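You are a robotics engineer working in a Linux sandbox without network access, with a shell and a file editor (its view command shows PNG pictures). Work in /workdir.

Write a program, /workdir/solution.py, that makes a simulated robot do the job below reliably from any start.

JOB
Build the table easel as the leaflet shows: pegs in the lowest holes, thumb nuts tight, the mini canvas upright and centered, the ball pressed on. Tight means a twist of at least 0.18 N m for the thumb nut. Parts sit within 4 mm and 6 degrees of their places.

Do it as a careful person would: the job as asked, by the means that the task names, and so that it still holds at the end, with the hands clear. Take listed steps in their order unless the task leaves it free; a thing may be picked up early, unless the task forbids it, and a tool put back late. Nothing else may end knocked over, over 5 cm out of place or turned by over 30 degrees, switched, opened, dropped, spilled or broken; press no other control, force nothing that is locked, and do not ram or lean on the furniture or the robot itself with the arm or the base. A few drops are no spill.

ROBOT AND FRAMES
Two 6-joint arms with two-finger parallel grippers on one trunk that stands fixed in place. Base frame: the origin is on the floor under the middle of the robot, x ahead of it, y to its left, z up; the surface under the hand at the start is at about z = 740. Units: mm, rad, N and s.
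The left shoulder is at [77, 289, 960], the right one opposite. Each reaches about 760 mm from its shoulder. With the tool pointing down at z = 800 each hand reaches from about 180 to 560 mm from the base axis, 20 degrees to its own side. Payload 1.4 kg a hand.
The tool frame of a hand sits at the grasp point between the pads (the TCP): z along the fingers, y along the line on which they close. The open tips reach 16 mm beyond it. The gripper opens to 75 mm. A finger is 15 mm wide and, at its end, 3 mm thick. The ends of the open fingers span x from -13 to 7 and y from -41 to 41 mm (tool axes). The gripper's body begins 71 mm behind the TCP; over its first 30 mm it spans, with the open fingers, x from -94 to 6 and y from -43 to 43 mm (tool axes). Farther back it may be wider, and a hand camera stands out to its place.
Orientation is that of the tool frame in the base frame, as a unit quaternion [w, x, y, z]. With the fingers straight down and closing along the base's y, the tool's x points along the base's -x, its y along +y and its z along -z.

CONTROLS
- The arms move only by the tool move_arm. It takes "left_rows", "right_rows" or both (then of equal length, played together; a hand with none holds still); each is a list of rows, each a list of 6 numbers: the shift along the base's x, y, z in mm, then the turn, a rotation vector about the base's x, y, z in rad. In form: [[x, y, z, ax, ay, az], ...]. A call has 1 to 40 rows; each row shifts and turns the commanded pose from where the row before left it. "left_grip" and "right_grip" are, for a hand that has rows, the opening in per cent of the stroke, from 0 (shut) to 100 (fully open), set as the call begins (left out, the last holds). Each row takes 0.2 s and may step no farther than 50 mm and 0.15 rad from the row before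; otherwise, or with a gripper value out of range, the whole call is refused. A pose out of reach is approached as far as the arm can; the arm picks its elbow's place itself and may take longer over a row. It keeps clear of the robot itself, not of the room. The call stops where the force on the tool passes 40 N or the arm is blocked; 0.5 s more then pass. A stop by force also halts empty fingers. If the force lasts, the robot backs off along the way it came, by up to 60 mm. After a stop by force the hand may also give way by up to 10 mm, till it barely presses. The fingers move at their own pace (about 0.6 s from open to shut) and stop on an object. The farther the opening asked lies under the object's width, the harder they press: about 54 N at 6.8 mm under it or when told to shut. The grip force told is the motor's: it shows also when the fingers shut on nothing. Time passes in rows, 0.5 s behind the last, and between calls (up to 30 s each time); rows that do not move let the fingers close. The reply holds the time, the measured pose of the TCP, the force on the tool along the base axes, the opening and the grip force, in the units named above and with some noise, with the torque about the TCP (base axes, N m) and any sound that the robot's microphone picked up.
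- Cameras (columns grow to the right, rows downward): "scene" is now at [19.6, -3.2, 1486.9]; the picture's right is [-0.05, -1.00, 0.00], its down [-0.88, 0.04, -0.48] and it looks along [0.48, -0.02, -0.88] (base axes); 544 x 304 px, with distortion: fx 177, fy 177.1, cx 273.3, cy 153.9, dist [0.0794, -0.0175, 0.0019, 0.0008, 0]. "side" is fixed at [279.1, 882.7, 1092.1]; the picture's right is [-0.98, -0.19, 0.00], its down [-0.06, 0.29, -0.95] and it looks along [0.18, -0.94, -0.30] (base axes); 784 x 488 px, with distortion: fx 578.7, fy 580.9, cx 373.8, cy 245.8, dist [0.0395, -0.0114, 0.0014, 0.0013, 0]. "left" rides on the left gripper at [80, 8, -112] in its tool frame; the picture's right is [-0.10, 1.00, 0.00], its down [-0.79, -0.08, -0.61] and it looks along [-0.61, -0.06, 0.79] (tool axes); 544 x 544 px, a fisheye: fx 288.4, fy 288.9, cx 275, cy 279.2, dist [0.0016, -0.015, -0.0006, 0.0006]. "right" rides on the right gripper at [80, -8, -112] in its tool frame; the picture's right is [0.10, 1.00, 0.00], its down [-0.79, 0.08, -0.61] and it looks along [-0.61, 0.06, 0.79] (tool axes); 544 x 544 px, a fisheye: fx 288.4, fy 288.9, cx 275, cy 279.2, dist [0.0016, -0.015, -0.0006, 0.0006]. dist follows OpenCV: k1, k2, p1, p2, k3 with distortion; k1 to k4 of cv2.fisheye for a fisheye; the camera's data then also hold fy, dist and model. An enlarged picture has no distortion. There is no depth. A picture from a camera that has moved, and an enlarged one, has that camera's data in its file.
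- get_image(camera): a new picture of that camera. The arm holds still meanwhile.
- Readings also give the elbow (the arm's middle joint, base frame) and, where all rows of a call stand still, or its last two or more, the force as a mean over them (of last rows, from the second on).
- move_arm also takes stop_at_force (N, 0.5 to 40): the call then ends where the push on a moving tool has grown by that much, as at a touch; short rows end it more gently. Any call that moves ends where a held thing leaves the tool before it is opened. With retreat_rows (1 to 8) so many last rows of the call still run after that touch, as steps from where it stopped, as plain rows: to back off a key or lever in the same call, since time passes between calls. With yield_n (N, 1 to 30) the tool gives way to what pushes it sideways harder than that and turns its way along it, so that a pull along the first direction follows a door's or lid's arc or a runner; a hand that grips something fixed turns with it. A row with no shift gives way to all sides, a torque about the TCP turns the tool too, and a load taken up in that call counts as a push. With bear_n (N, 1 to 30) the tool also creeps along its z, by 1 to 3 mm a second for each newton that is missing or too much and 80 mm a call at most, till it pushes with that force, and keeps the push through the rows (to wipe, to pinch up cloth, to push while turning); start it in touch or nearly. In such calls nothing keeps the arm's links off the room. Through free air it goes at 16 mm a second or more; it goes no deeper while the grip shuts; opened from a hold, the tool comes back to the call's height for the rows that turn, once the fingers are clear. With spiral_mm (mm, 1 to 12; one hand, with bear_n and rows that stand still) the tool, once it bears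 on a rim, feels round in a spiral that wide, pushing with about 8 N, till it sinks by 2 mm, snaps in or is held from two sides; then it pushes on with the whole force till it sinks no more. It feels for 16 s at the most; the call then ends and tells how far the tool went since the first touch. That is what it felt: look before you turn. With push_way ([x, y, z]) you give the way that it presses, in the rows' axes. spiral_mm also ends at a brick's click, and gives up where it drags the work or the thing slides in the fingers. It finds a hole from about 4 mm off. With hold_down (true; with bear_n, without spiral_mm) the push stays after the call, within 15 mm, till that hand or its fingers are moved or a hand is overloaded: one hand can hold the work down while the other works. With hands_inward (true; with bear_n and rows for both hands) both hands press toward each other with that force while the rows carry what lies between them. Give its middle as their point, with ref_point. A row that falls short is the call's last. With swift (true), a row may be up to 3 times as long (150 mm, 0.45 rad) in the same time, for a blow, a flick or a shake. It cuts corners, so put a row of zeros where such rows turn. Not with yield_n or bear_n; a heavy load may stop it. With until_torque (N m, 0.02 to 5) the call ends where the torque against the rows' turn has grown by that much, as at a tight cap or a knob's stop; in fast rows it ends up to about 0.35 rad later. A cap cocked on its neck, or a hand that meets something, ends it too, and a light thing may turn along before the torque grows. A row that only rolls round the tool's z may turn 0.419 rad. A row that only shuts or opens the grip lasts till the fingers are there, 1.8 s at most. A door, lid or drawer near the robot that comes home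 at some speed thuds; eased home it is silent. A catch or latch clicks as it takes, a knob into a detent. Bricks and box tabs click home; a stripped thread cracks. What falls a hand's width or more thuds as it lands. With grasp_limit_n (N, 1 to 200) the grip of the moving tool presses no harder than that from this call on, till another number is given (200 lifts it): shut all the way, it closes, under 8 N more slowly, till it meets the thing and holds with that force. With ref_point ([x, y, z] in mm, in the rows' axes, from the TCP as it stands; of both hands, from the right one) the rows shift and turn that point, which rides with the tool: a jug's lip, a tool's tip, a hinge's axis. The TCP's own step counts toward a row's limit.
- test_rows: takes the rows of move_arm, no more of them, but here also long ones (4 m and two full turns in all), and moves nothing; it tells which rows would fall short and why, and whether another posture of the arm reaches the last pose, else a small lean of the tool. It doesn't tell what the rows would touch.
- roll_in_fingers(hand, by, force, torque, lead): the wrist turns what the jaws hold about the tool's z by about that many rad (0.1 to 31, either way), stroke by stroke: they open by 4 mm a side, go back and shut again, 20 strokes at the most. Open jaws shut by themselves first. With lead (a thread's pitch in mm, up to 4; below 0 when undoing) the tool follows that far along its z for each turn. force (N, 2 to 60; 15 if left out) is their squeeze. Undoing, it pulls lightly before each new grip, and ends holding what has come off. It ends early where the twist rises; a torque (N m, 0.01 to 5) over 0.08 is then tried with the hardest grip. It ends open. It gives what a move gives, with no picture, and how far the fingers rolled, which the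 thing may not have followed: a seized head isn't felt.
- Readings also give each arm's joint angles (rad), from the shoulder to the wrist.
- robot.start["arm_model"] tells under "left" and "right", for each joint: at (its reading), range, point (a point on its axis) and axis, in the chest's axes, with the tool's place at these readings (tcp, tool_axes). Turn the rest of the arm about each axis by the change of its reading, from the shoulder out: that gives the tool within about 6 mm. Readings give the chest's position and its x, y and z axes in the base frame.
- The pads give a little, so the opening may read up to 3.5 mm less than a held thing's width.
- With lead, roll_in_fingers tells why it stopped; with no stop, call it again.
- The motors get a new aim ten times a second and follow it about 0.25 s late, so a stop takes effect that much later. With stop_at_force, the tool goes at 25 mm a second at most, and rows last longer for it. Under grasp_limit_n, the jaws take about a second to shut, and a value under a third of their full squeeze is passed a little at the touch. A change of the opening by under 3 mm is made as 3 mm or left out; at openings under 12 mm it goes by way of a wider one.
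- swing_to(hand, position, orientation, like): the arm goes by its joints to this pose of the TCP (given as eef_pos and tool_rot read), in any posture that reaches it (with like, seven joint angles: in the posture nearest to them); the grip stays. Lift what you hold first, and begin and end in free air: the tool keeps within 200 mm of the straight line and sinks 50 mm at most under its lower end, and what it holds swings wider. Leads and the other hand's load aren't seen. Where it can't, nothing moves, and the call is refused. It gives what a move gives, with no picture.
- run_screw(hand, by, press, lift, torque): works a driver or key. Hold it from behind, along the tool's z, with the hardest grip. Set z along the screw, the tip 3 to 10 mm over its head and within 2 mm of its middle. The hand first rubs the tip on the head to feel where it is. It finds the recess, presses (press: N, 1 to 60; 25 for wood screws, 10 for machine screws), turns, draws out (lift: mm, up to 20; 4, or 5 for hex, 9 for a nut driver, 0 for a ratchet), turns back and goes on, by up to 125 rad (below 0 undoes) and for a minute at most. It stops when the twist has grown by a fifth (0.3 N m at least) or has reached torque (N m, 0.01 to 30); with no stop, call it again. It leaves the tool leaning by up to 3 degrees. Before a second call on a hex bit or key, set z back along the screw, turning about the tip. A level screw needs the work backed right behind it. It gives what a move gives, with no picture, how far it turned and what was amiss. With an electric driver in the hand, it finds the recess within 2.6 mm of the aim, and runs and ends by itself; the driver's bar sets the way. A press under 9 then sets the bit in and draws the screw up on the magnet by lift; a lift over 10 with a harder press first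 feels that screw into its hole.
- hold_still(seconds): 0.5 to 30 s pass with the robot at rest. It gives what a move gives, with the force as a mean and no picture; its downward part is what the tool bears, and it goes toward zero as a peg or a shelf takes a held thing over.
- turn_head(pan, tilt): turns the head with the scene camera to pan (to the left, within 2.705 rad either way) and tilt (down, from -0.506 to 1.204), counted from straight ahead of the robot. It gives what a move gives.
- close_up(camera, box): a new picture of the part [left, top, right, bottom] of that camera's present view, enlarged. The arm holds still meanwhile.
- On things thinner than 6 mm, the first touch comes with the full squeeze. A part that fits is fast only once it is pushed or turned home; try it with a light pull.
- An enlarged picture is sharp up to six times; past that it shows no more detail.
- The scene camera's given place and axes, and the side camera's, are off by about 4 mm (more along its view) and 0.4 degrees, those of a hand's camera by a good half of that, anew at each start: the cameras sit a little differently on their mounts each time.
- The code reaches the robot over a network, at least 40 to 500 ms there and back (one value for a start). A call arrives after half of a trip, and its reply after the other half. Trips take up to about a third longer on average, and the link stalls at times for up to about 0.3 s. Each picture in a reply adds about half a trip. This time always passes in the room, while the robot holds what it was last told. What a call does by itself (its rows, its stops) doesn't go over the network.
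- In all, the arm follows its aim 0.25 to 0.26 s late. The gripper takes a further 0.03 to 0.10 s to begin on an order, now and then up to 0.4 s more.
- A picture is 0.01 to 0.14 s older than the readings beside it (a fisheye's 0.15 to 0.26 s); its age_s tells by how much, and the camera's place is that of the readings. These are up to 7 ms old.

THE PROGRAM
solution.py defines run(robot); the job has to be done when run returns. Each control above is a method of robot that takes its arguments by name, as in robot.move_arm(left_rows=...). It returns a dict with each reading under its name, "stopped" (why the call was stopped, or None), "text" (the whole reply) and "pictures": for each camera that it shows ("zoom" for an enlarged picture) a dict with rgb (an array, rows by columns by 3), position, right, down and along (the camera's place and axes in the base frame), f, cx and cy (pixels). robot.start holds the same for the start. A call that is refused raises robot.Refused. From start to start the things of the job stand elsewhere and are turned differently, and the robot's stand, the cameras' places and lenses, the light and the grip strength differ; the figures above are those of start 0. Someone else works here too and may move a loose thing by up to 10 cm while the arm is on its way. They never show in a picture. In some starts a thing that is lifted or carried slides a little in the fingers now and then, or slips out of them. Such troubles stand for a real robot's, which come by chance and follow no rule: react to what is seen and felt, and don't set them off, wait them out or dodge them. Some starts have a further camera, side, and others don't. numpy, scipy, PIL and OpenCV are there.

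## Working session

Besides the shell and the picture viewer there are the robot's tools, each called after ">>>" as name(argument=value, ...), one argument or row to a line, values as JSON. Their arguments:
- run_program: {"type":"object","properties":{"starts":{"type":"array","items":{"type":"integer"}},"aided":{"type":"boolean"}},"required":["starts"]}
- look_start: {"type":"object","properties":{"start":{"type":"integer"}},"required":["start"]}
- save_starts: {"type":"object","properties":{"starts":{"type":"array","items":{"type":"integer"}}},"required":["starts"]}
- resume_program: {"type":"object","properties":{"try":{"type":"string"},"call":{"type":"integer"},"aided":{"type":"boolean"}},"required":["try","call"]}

Start 0 reads:
time: 0.0
left_eef_pos: [315.3, 112.8, 971.6]
left_tool_rot: [0.001, 0.0, 1.0, 0.002]
left_wrist_force: [-0.5, 0.9, -0.5]
left_wrist_torque: [0.01, 0.03, -0.03]
left_finger_gap: 75.0
left_gripper_force: 0.1
left_joint angles: [0.562, 0.311, 0.0, 1.497, 1.333, 1.574, 0.562]
left_elbow: [145.1, 246.0, 1210.9]
right_eef_pos: [299.4, -147.9, 971.7]
right_tool_rot: [0.0, -0.002, 1.0, 0.002]
right_wrist_force: [-0.4, -0.2, -0.5]
right_wrist_torque: [0.0, 0.0, -0.01]
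right_finger_gap: 75.0
right_gripper_force: 0.1
right_joint angles: [0.492, 0.187, 0.0, 1.653, 1.3, 1.569, 0.489]
right_elbow: [120.9, -267.0, 1219.1]
chest position: [0.2, 0.1, 960.0]
chest axes: [[1.0, 0.0004, 0.0], [-0.0004, 1.0, 0.0], [0.0, 0.0, 1.0]]
head pan, tilt: [-0.049, 1.07]
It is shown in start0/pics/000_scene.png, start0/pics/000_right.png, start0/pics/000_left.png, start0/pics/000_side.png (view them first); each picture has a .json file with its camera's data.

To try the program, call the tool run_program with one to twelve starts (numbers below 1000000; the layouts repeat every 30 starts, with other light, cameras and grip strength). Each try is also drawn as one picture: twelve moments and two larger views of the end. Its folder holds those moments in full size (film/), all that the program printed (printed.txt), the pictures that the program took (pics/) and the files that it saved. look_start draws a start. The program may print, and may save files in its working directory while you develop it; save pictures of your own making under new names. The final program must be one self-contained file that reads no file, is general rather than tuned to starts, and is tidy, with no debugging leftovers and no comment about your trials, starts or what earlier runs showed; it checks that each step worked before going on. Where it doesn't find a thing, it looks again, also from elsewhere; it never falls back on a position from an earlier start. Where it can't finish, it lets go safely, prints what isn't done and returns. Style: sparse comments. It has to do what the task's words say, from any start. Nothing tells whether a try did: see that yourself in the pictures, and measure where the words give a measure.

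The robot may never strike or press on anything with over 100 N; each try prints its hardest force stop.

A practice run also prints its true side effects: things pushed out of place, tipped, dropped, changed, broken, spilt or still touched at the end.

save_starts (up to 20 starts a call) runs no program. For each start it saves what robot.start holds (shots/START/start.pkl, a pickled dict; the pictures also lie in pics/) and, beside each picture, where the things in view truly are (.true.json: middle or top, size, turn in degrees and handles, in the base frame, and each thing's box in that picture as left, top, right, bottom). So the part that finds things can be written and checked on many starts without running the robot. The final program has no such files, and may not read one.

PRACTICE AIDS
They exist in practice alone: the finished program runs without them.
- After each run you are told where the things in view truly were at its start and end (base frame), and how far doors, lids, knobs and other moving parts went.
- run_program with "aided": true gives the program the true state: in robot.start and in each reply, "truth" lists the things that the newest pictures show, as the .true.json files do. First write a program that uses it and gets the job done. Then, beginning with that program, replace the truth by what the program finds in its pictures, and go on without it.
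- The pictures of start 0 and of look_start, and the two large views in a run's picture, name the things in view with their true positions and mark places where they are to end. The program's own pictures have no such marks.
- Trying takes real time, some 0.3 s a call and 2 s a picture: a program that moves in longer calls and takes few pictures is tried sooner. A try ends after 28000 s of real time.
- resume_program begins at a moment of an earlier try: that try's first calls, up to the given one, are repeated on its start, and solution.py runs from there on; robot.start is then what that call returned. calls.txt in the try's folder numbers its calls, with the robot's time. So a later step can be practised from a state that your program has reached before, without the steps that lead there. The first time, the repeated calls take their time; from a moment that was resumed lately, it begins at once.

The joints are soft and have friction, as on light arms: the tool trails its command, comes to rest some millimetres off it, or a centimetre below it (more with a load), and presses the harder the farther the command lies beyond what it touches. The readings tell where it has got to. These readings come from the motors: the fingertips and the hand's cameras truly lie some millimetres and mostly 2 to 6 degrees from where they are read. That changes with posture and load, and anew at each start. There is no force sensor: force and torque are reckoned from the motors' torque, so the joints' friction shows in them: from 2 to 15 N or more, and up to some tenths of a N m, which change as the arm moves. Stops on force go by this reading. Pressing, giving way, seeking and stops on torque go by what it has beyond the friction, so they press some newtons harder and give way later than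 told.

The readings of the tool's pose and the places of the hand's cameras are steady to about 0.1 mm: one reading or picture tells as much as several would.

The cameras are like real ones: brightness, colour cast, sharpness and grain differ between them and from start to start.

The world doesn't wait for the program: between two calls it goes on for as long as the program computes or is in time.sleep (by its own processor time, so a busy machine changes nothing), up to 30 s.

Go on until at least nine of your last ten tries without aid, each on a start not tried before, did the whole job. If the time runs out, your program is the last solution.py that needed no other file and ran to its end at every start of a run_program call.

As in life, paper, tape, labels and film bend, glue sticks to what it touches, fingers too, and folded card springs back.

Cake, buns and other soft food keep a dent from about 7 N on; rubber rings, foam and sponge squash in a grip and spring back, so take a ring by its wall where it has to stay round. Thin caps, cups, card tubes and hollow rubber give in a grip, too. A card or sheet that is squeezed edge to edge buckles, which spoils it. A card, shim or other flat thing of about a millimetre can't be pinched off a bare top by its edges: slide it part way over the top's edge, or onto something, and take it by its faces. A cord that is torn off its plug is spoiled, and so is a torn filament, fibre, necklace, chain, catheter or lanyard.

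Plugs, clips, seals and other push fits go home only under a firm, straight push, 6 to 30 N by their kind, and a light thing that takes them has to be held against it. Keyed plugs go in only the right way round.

```bash
cd /workdir; ls -laR . | head -50; cat start0/pics/*.json; nproc; free -g; python3 -c "import cv2, numpy, scipy; print(cv2.__version__, numpy.__version__, scipy.__version__)"; pip list 2>/dev/null
```

```text
.:
total 16
drwxr-xr-x  4 agent agent 4096 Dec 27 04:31 .
drwxr-xr-x 22 root  root  4096 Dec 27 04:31 ..
drwxr-xr-x  2 agent agent 4096 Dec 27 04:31 pics
drwxr-xr-x  3 agent agent 4096 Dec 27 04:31 start0

./pics:
total 8
drwxr-xr-x 2 agent agent 4096 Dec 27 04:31 .
drwxr-xr-x 4 agent agent 4096 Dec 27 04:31 ..

./start0:
total 12
drwxr-xr-x 3 agent agent 4096 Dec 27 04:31 .
drwxr-xr-x 4 agent agent 4096 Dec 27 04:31 ..
drwxr-xr-x 2 agent agent 4096 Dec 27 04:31 pics

./start0/pics:
total 1524
drwxr-xr-x 2 agent agent   4096 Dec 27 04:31 .
drwxr-xr-x 3 agent agent   4096 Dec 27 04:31 ..
-rw-r--r-- 1 agent agent    273 Jan  1  1970 000_left.json
-rw-r--r-- 1 agent agent 358591 Jan  1  1970 000_left.png
-rw-r--r-- 1 agent agent    270 Jan  1  1970 000_right.json
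-rw-r--r-- 1 agent agent 408745 Jan  1  1970 000_right.png
-rw-r--r-- 1 agent agent    271 Jan  1  1970 000_scene.json
-rw-r--r-- 1 agent agent 253104 Jan  1  1970 000_scene.png
-rw-r--r-- 1 agent agent    274 Jan  1  1970 000_side.json
-rw-r--r-- 1 agent agent 508983 Jan  1  1970 000_side.png
{"position": [235.5, 121.3, 1083.8], "right": [0.0951, 0.9955, 0.0021], "down": [0.7856, -0.0763, 0.6141], "along": [0.6114, -0.0568, -0.7892], "f": 288.4, "cx": 275.0, "cy": 279.2, "fy": 288.9, "dist": [0.0016, -0.015, -0.0006, 0.0006], "model": "fisheye", "age_s": 0.192}{"position": [219.6, -156.8, 1083.0], "right": [-0.1022, 0.9948, 0.0026], "down": [0.7861, 0.0792, 0.613], "along": [0.6096, 0.0647, -0.79], "f": 288.4, "cx": 275.0, "cy": 279.2, "fy": 288.9, "dist": [0.0016, -0.015, -0.0006, 0.0006], "model": "fisheye", "age_s": 0.222}{"position": [19.6, -3.2, 1486.9], "right": [-0.049, -0.9988, 0.0], "down": [-0.8763, 0.043, -0.4798], "along": [0.4793, -0.0235, -0.8774], "f": 177.0, "cx": 273.3, "cy": 153.9, "fy": 177.1, "dist": [0.0794, -0.0175, 0.0019, 0.0008, 0], "model": "radial", "age_s": 0.036}{"position": [279.1, 882.7, 1092.1], "right": [-0.982, -0.1891, 0.0], "down": [-0.0563, 0.2923, -0.9547], "along": [0.1805, -0.9374, -0.2977], "f": 578.7, "cx": 373.8, "cy": 245.8, "fy": 580.9, "dist": [0.0395, -0.0114, 0.0014, 0.0013, 0], "model": "radial", "age_s": 0.026}2
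               total        used        free      shared  buff/cache   available
Mem:               3           0           3           0           0           3
Swap:              0           0           0
4.12.0 2.3.5 1.16.1
```

View /workdir/start0/pics/000_scene.png

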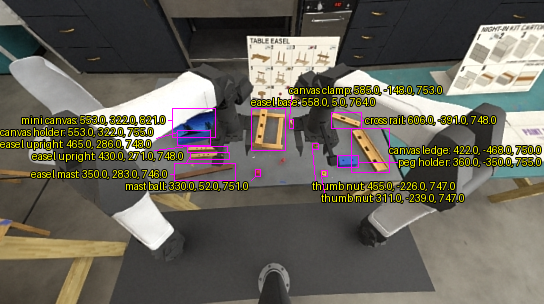

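View /workdir/start0/pics/000_right.png

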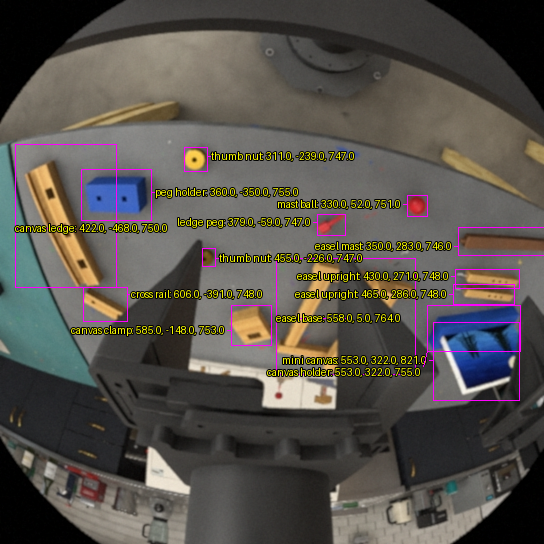

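View /workdir/start0/pics/000_left.png

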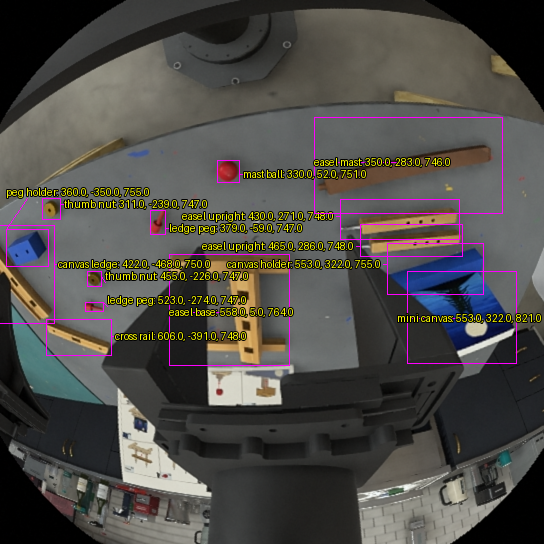

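View /workdir/start0/pics/000_side.png

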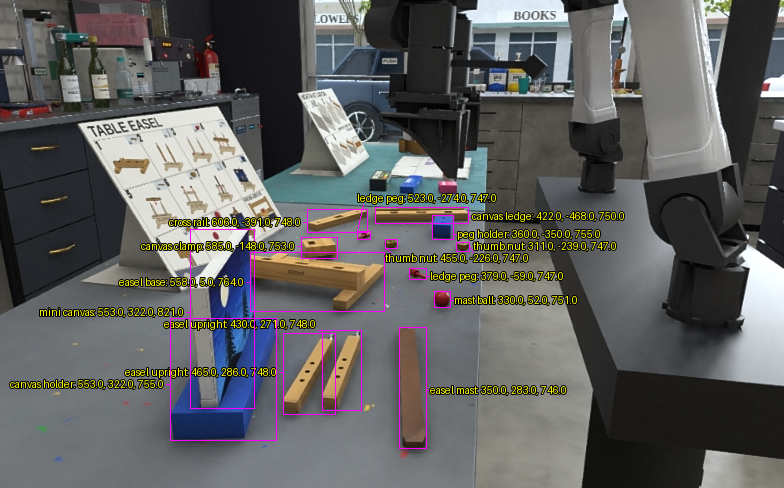

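>>> save_starts(
  starts=[0,1,2,3,4,5,6,7,8,9,10,11,12,13,14,15,16,17,18,19],
)

```text
shots/0: start.pkl, pics/000_scene.true.json, pics/000_right.true.json, pics/000_left.true.json, pics/000_side.true.json
shots/1: start.pkl, pics/000_scene.true.json, pics/000_right.true.json, pics/000_left.true.json, pics/000_side.true.json
shots/2: start.pkl, pics/000_scene.true.json, pics/000_right.true.json, pics/000_left.true.json, pics/000_side.true.json
shots/3: start.pkl, pics/000_scene.true.json, pics/000_right.true.json, pics/000_left.true.json, pics/000_side.true.json
shots/4: start.pkl, pics/000_scene.true.json, pics/000_right.true.json, pics/000_left.true.json, pics/000_side.true.json
shots/5: start.pkl, pics/000_scene.true.json, pics/000_right.true.json, pics/000_left.true.json, pics/000_side.true.json
shots/6: start.pkl, pics/000_scene.true.json, pics/000_right.true.json, pics/000_left.true.json, pics/000_side.true.json
shots/7: start.pkl, pics/000_scene.true.json, pics/000_right.true.json, pics/000_left.true.json, pics/000_side.true.json
shots/8: start.pkl, pics/000_scene.true.json, pics/000_right.true.json, pics/000_left.true.json, pics/000_side.true.json
shots/9: start.pkl, pics/000_scene.true.json, pics/000_right.true.json, pics/000_left.true.json, pics/000_side.true.json
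shots/10: start.pkl, pics/000_scene.true.json, pics/000_right.true.json, pics/000_left.true.json, pics/000_side.true.json
shots/11: start.pkl, pics/000_scene.true.json, pics/000_right.true.json, pics/000_left.true.json, pics/000_side.true.json
shots/12: start.pkl, pics/000_scene.true.json, pics/000_right.true.json, pics/000_left.true.json, pics/000_side.true.json
shots/13: start.pkl, pics/000_scene.true.json, pics/000_right.true.json, pics/000_left.true.json, pics/000_side.true.json
shots/14: start.pkl, pics/000_scene.true.json, pics/000_right.true.json, pics/000_left.true.json, pics/000_side.true.json
shots/15: start.pkl, pics/000_scene.true.json, pics/000_right.true.json, pics/000_left.true.json, pics/000_side.true.json
shots/16: start.pkl, pics/000_scene.true.json, pics/000_right.true.json, pics/000_left.true.json, pics/000_side.true.json
shots/17: start.pkl, pics/000_scene.true.json, pics/000_right.true.json, pics/000_left.true.json, pics/000_side.true.json
shots/18: start.pkl, pics/000_scene.true.json, pics/000_right.true.json, pics/000_left.true.json, pics/000_side.true.json
shots/19: start.pkl, pics/000_scene.true.json, pics/000_right.true.json, pics/000_left.true.json, pics/000_side.true.json
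```

```bash
cd /workdir; cat > solution.py <<'EOF'
import numpy as np, pickle
def run(robot):
    s = robot.start
    for k,v in s.items():
        if k!='pictures': print(k, v)
    r = robot.close_up(camera='scene', box=[240,30,340,110])
    print(r['text'])
    r = robot.close_up(camera='side', box=[70,100,290,290])
    print(r['text'])
    r = robot.close_up(camera='scene', box=[245,100,305,160])
    r = robot.close_up(camera='side', box=[240,200,480,320])
    r = robot.close_up(camera='side', box=[270,310,450,460])
    print(dir(robot))
EOF
```

```text
(no output)
```

>>> run_program(
  starts=[0],
  aided=true,
)

```text
start 0: the program ran to its end; ended at 1 s after 5 calls; force stops 0; side effects: none; picture: runs/002_start0/film.png
truly, at the start (base frame, mm): easel base middle [558.0, 5.0, 764.0], turned 171.0 degrees; easel upright middle [430.0, 271.0, 748.0], turned 2.0 degrees; ledge peg middle [523.0, -274.0, 747.0], turned -21.0 degrees; easel upright middle [465.0, 286.0, 748.0], turned 0.0 degrees; ledge peg middle [379.0, -59.0, 747.0], turned 47.0 degrees; canvas ledge middle [422.0, -468.0, 750.0], turned 13.0 degrees; cross rail middle [606.0, -391.0, 748.0], turned -120.0 degrees; easel mast middle [350.0, 283.0, 746.0], turned 9.0 degrees; mini canvas middle [553.0, 322.0, 821.0], turned -78.0 degrees; canvas clamp middle [585.0, -148.0, 753.0], turned -62.0 degrees; thumb nut middle [455.0, -226.0, 747.0], turned 110.0 degrees; thumb nut middle [311.0, -239.0, 747.0], turned -123.0 degrees; mast ball middle [330.0, 52.0, 751.0], turned 50.0 degrees; peg holder middle [360.0, -350.0, 755.0], turned -90.0 degrees; canvas holder middle [553.0, 322.0, 755.0], turned -78.0 degrees
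truly, at the end (base frame, mm): easel base middle [558.0, 5.0, 764.0], turned 171.0 degrees; easel upright middle [430.0, 271.0, 748.0], turned 2.0 degrees; ledge peg middle [523.0, -274.0, 747.0], turned -21.0 degrees; easel upright middle [465.0, 286.0, 748.0], turned 0.0 degrees; ledge peg middle [379.0, -59.0, 747.0], turned 47.0 degrees; canvas ledge middle [422.0, -468.0, 750.0], turned 13.0 degrees; cross rail middle [606.0, -391.0, 748.0], turned -120.0 degrees; easel mast middle [350.0, 283.0, 746.0], turned 9.0 degrees; mini canvas middle [553.0, 322.0, 821.0], turned -78.0 degrees; canvas clamp middle [585.0, -148.0, 753.0], turned -62.0 degrees; thumb nut middle [455.0, -226.0, 747.0], turned 110.0 degrees; thumb nut middle [311.0, -239.0, 747.0], turned -123.0 degrees; mast ball middle [330.0, 52.0, 751.0], turned 50.0 degrees; peg holder middle [360.0, -350.0, 755.0], turned -90.0 degrees; canvas holder middle [553.0, 322.0, 755.0], turned -78.0 degrees
'tilt': 0, 'foot_top_z': [740.0, 754.0]}, {'name': 'mast ball', 'centre': [330.0, 52.0, 751.0], 'size': [26.0, 26.0, 23.0], 'yaw': 50.0, 'tilt': 0, 'foot_top_z': [740.0, 763.0]}, {'name': 'peg holder', 'centre': [360.0, -350.0, 755.0], 'size': [80.0, 40.0, 30.0], 'yaw': -90.0, 'tilt': 0, 'foot_top_z': [740.0, 770.0]}, {'name': 'canvas holder', 'centre': [553.0, 322.0, 755.0], 'size': [220.0, 70.0, 30.0], 'yaw': -78.0, 'tilt': 0, 'foot_top_z': [740.0, 770.0]}]
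arm_model {'left': {'at': [0.56147, 0.31084, 0.0, 1.49714, 1.33308, 1.57429, 0.5613], 'range': [[-2.58309, 3.01942], [-1.53589, 2.05949], [0.0, 0.0], [0.03491, 3.05433], [-1.53589, 1.53589], [0.03491, 3.10669], [-2.05949, 2.05949]], 'point': [[60.0, 300.0, -40.9], [76.9, 289.3, 0.0], [76.9, 289.3, 0.0], [145.3, 246.3, 251.3], [358.8, 112.0, 252.1], [392.3, 91.0, 178.1], [358.9, 112.1, 142.8]], 'axis': [[0.0, 0.0, -1.0], [0.5325, 0.8465, 0.0], [0.0, 0.0, 0.0], [0.5325, 0.8465, 0.0], [0.5325, 0.8465, 0.0], [0.8465, -0.5325, 0.0005], [-0.0023, -0.0027, 1.0]], 'slides': [False, False, False, False, False, False, False], 'tcp': [315.2, 112.5, 11.7], 'tool_axes': [[-1.0, 0.0002, -0.0023], [0.0002, 1.0, 0.0027], [0.0023, 0.0027, -1.0]]}, 'right': {'at': [0.49166, 0.18658, 0.0, 1.65265, 1.29992, 1.56818, 0.48939], 'range': [[-2.58309, 3.01942], [-1.53589, 2.05949], [0.0, 0.0], [0.03491, 3.05433], [-1.53589, 1.53589], [0.03491, 3.10669], [-2.05949, 2.05949]], 'point': [[60.0, -300.0, -40.9], [77.6, -290.5, 0.0], [77.6, -290.5, 0.0], [120.8, -267.4, 259.4], [343.1, -148.4, 252.3], [378.1, -129.7, 178.4], [343.3, -148.2, 143.0]], 'axis': [[0.0, 0.0, 1.0], [-0.4721, 0.8816, 0.0], [0.0, 0.0, 0.0], [-0.4721, 0.8816, 0.0], [-0.4721, 0.8816, 0.0], [-0.8816, -0.4721, -0.0024], [0.0009, 0.0034, -1.0]], 'slides': [False, False, False, False, False, False, False], 'tcp': [299.4, -147.9, 11.9], 'tool_axes': [[-1.0, -0.0022, -0.0009], [-0.0022, 1.0, 0.0034], [0.0009, 0.0034, -1.0]]}}
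3.99 times; it has an f, cx and cy of its own
2.58 times; it has an f, cx and cy of its own
['Refused', '__class__', '__delattr__', '__dict__', '__dir__', '__doc__', '__eq__', '__firstlineno__', '__format__', '__ge__', '__getattr__', '__getattribute__', '__getstate__', '__gt__', '__hash__', '__init__', '__init_subclass__', '__le__', '__lt__', '__module__', '__ne__', '__new__', '__reduce__', '__reduce_ex__', '__repr__', '__setattr__', '__sizeof__', '__static_attributes__', '__str__', '__subclasshook__', '__weakref__', '_answer', '_n', 'start']
```

```bash
cd /workdir; ls -R runs | head -60; cat runs/002_start0/printed.txt | cut -c1-5000; cat runs/002_start0/calls.txt
```

```text
runs:
002_start0

runs/002_start0:
calls.txt
film
film.png
pics
printed.txt
solution.py

runs/002_start0/film:
00_0s.png
01_0s.png
02_0s.png
03_0s.png
04_0s.png
05_0s.png
06_1s.png
07_1s.png
08_1s.png
09_1s.png
10_1s.png
11_1s.png

runs/002_start0/pics:
000_left.json
000_left.png
000_right.json
000_right.png
000_scene.json
000_scene.png
000_side.json
000_side.png
001_zoom.json
001_zoom.png
002_zoom.json
002_zoom.png
003_zoom.json
003_zoom.png
004_zoom.json
004_zoom.png
005_zoom.json
005_zoom.png
stopped None
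text time: 0.0
left_eef_pos: [315.3, 112.8, 971.6]
left_tool_rot: [0.001, 0.0, 1.0, 0.002]
left_wrist_force: [-0.5, 0.9, -0.5]
left_wrist_torque: [0.01, 0.03, -0.03]
left_finger_gap: 75.0
left_gripper_force: 0.1
left_joint angles: [0.562, 0.311, 0.0, 1.497, 1.333, 1.574, 0.562]
left_elbow: [145.1, 246.0, 1210.9]
right_eef_pos: [299.4, -147.9, 971.7]
right_tool_rot: [0.0, -0.002, 1.0, 0.002]
right_wrist_force: [-0.4, -0.2, -0.5]
right_wrist_torque: [0.0, 0.0, -0.01]
right_finger_gap: 75.0
right_gripper_force: 0.1
right_joint angles: [0.492, 0.187, 0.0, 1.653, 1.3, 1.569, 0.489]
right_elbow: [120.9, -267.0, 1219.1]
chest position: [0.2, 0.1, 960.0]
chest axes: [[1.0, 0.0004, 0.0], [-0.0004, 1.0, 0.0], [0.0, 0.0, 1.0]]
head pan, tilt: [-0.049, 1.07]
time 0.0
left_eef_pos [315.3, 112.8, 971.6]
left_tool_rot [0.001, 0.0, 1.0, 0.002]
left_wrist_force [-0.5, 0.9, -0.5]
left_wrist_torque [0.01, 0.03, -0.03]
left_finger_gap 75.0
left_gripper_force 0.1
left_joint angles [0.562, 0.311, 0.0, 1.497, 1.333, 1.574, 0.562]
left_elbow [145.1, 246.0, 1210.9]
right_eef_pos [299.4, -147.9, 971.7]
right_tool_rot [0.0, -0.002, 1.0, 0.002]
right_wrist_force [-0.4, -0.2, -0.5]
right_wrist_torque [0.0, 0.0, -0.01]
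right_finger_gap 75.0
right_gripper_force 0.1
right_joint angles [0.492, 0.187, 0.0, 1.653, 1.3, 1.569, 0.489]
right_elbow [120.9, -267.0, 1219.1]
chest position [0.2, 0.1, 960.0]
chest axes [[1.0, 0.0004, 0.0], [-0.0004, 1.0, 0.0], [0.0, 0.0, 1.0]]
head pan, tilt [-0.049, 1.07]
truth [{'name': 'easel base', 'centre': [558.0, 5.0, 764.0], 'size': [210.0, 175.0, 48.0], 'yaw': 171.0, 'tilt': 0, 'foot_top_z': [740.0, 788.0]}, {'name': 'easel upright', 'centre': [430.0, 271.0, 748.0], 'size': [16.0, 16.0, 176.0], 'yaw': 2.0, 'tilt': 90, 'foot_top_z': [740.0, 756.0]}, {'name': 'ledge peg', 'centre': [523.0, -274.0, 747.0], 'size': [14.0, 14.0, 38.0], 'yaw': -21.0, 'tilt': 90, 'foot_top_z': [740.0, 754.0]}, {'name': 'easel upright', 'centre': [465.0, 286.0, 748.0], 'size': [16.0, 16.0, 176.0], 'yaw': 0.0, 'tilt': 90, 'foot_top_z': [740.0, 756.0]}, {'name': 'ledge peg', 'centre': [379.0, -59.0, 747.0], 'size': [14.0, 14.0, 38.0], 'yaw': 47.0, 'tilt': 90, 'foot_top_z': [740.0, 754.0]}, {'name': 'canvas ledge', 'centre': [422.0, -468.0, 750.0], 'size': [220.0, 56.0, 20.0], 'yaw': 13.0, 'tilt': 0, 'foot_top_z': [740.0, 760.0]}, {'name': 'cross rail', 'centre': [606.0, -391.0, 748.0], 'size': [170.0, 29.0, 16.0], 'yaw': -120.0, 'tilt': 0, 'foot_top_z': [740.0, 756.0]}, {'name': 'easel mast', 'centre': [350.0, 283.0, 746.0], 'size': [22.0, 12.0, 256.0], 'yaw': 9.0, 'tilt': 90, 'foot_top_z': [740.0, 752.0]}, {'name': 'mini canvas', 'centre': [553.0, 322.0, 821.0], 'size': [200.0, 150.0, 18.0], 'yaw': -78.0, 'tilt': 90, 'foot_top_z': [746.0, 896.0]}, {'name': 'canvas clamp', 'centre': [585.0, -148.0, 753.0], 'size': [50.0, 58.0, 27.0], 'yaw': -62.0, 'tilt': 0, 'foot_top_z': [740.0, 767.0]}, {'name': 'thumb nut', 'centre': [455.0, -226.0, 747.0], 'size': [26.0, 26.0, 14.0], 'yaw': 110.0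, 'tilt': 0, 'foot_top_z': [740.0, 754.0]}, {'name': 'thumb nut', 'centre': [311.0, -239.0, 747.0], 'size': [26.0, 26.0, 14.0], 'yaw': -123.0, 'tilt': 0, 'foot_top_z': [740.0, 754.0]}, {'name': 'mast ball', 'centre': [330.0, 52.0, 751.0], 'size': [26.0, 26.0, 23.0], 'yaw': 50.0, 'tilt': 0, 'foot_top_z': [740.0, 763.0]}, {'name': 'peg holder', 'centre': [360.0, -350.0, 755.0], 'size': [80.0, 40.0, 30.0], 'yaw': -90.0, 'tilt': 0, 'foot_top_z': [740.0, 770.0]}, {'name': 'canvas holder', 'centre': [553.0, 322.0, 755.0], 'size': [220.0, 70.0, 30.0], 'yaw': -78.0, 'tilt': 0, 'foot_top_z': [740.0, 770.0]}]
arm_model {'left': {'at': [0.56147, 0.31084, 0.0, 1.49714, 1.33308, 1.57429, 0.5613], 'range': [[-2.58309, 3.01942], [-1.53589, 2.05949], [0.0, 0.0], [0.03491, 3.05433], [-1.53589, 1.53589], [0.03491, 3.10669], [-2.05949, 2.05949]], 'point': [[60.0, 300.0, -40.9], [76.9, 289.3, 0.0], [76.9, 289.3, 0.0], [145.3, 246.3, 251.3], [358.8, 112.0, 252.1], [392.3, 91.0, 178.1], [358.9, 112.1, 142.8]], 'axis': [[0.0, 0.0, -1.0], [0.5325, 0.8465, 0.0], [0.0, 0.0, 0.0], [0.5325, 0.8465, 0.0], [0.5325, 0.8465, 0.0], [0.8465, -0.5325, 0.0005], [-0.0023, -0.0027, 1.0]], 'slides': [False, False, False, False, False, False, False], 'tcp': [315.2, 112.5, 11.7], 'tool_axes': [[-1.0, 0.0002, -0.0023], [0.0002, 1.0, 0.0027], [0.0023, 0.0027, -1.0]]}, 'right': {'at': [0.49166, 0.18658, 0.0, 1.65265, 1.29992, 1.56818, 0.48939], 'range': [[-2.58309, 3.01942], [-1.53589, 2.05949], [0.0, 0.0], [0.03491, 3.05433], [-1.53589, 1.53589], [0.03491, 3.10669], [-2.05949, 2.05949]], 'point': [[60.0, -300.0, -40.9], [77.6, -290.5, 0.0], [77.6, -290.5, 0.0], [120.8, -267.4, 259.4], [343.1, -148.4, 252.3], [378.1, -129.7, 178.4], [343.3, -148.2, 143.0]], 'axis': [[0.0, 0.0, 1.0], [-0.4721, 0.8816, 0.0], [0.0, 0.0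, 0.0], [-0.4721, 0.8816, 0.0], [-0.4721, 0.8816, 0.0], [-0.8816, -0.4721, -0.0024], [0.0009, 0.0034, -1.0]], 'slides': [False, False, False, False, False, False, False], 'tcp': [299.4, -147.9, 11.9], 'tool_axes': [[-1.0, -0.0022, -0.0009], [-0.0022, 1.0, 0.0034], [0.0009, 0.0034, -1.0]]}}
3.99 times; it has an f, cx and cy of its own
2.58 times; it has an f, cx and cy of its own
['Refused', '__class__', '__delattr__', '__dict__', '__dir__', '__doc__', '__eq__', '__firstlineno__', '__format__', '__ge__', '__getattr__', '__getattribute__', '__getstate__', '__gt__', '__hash__', '__init__', '__init_subclass__', '__le__', '__lt__', '__module__', '__ne__', '__new__', '__reduce__', '__reduce_ex__', '__repr__', '__setattr__', '__sizeof__', '__static_attributes__', '__str__', '__subclasshook__', '__weakref__', '_answer', '_n', 'start']
1 0.1 s close_up
2 0.2 s close_up
3 0.4 s close_up
4 0.6 s close_up
5 0.7 s close_up
```

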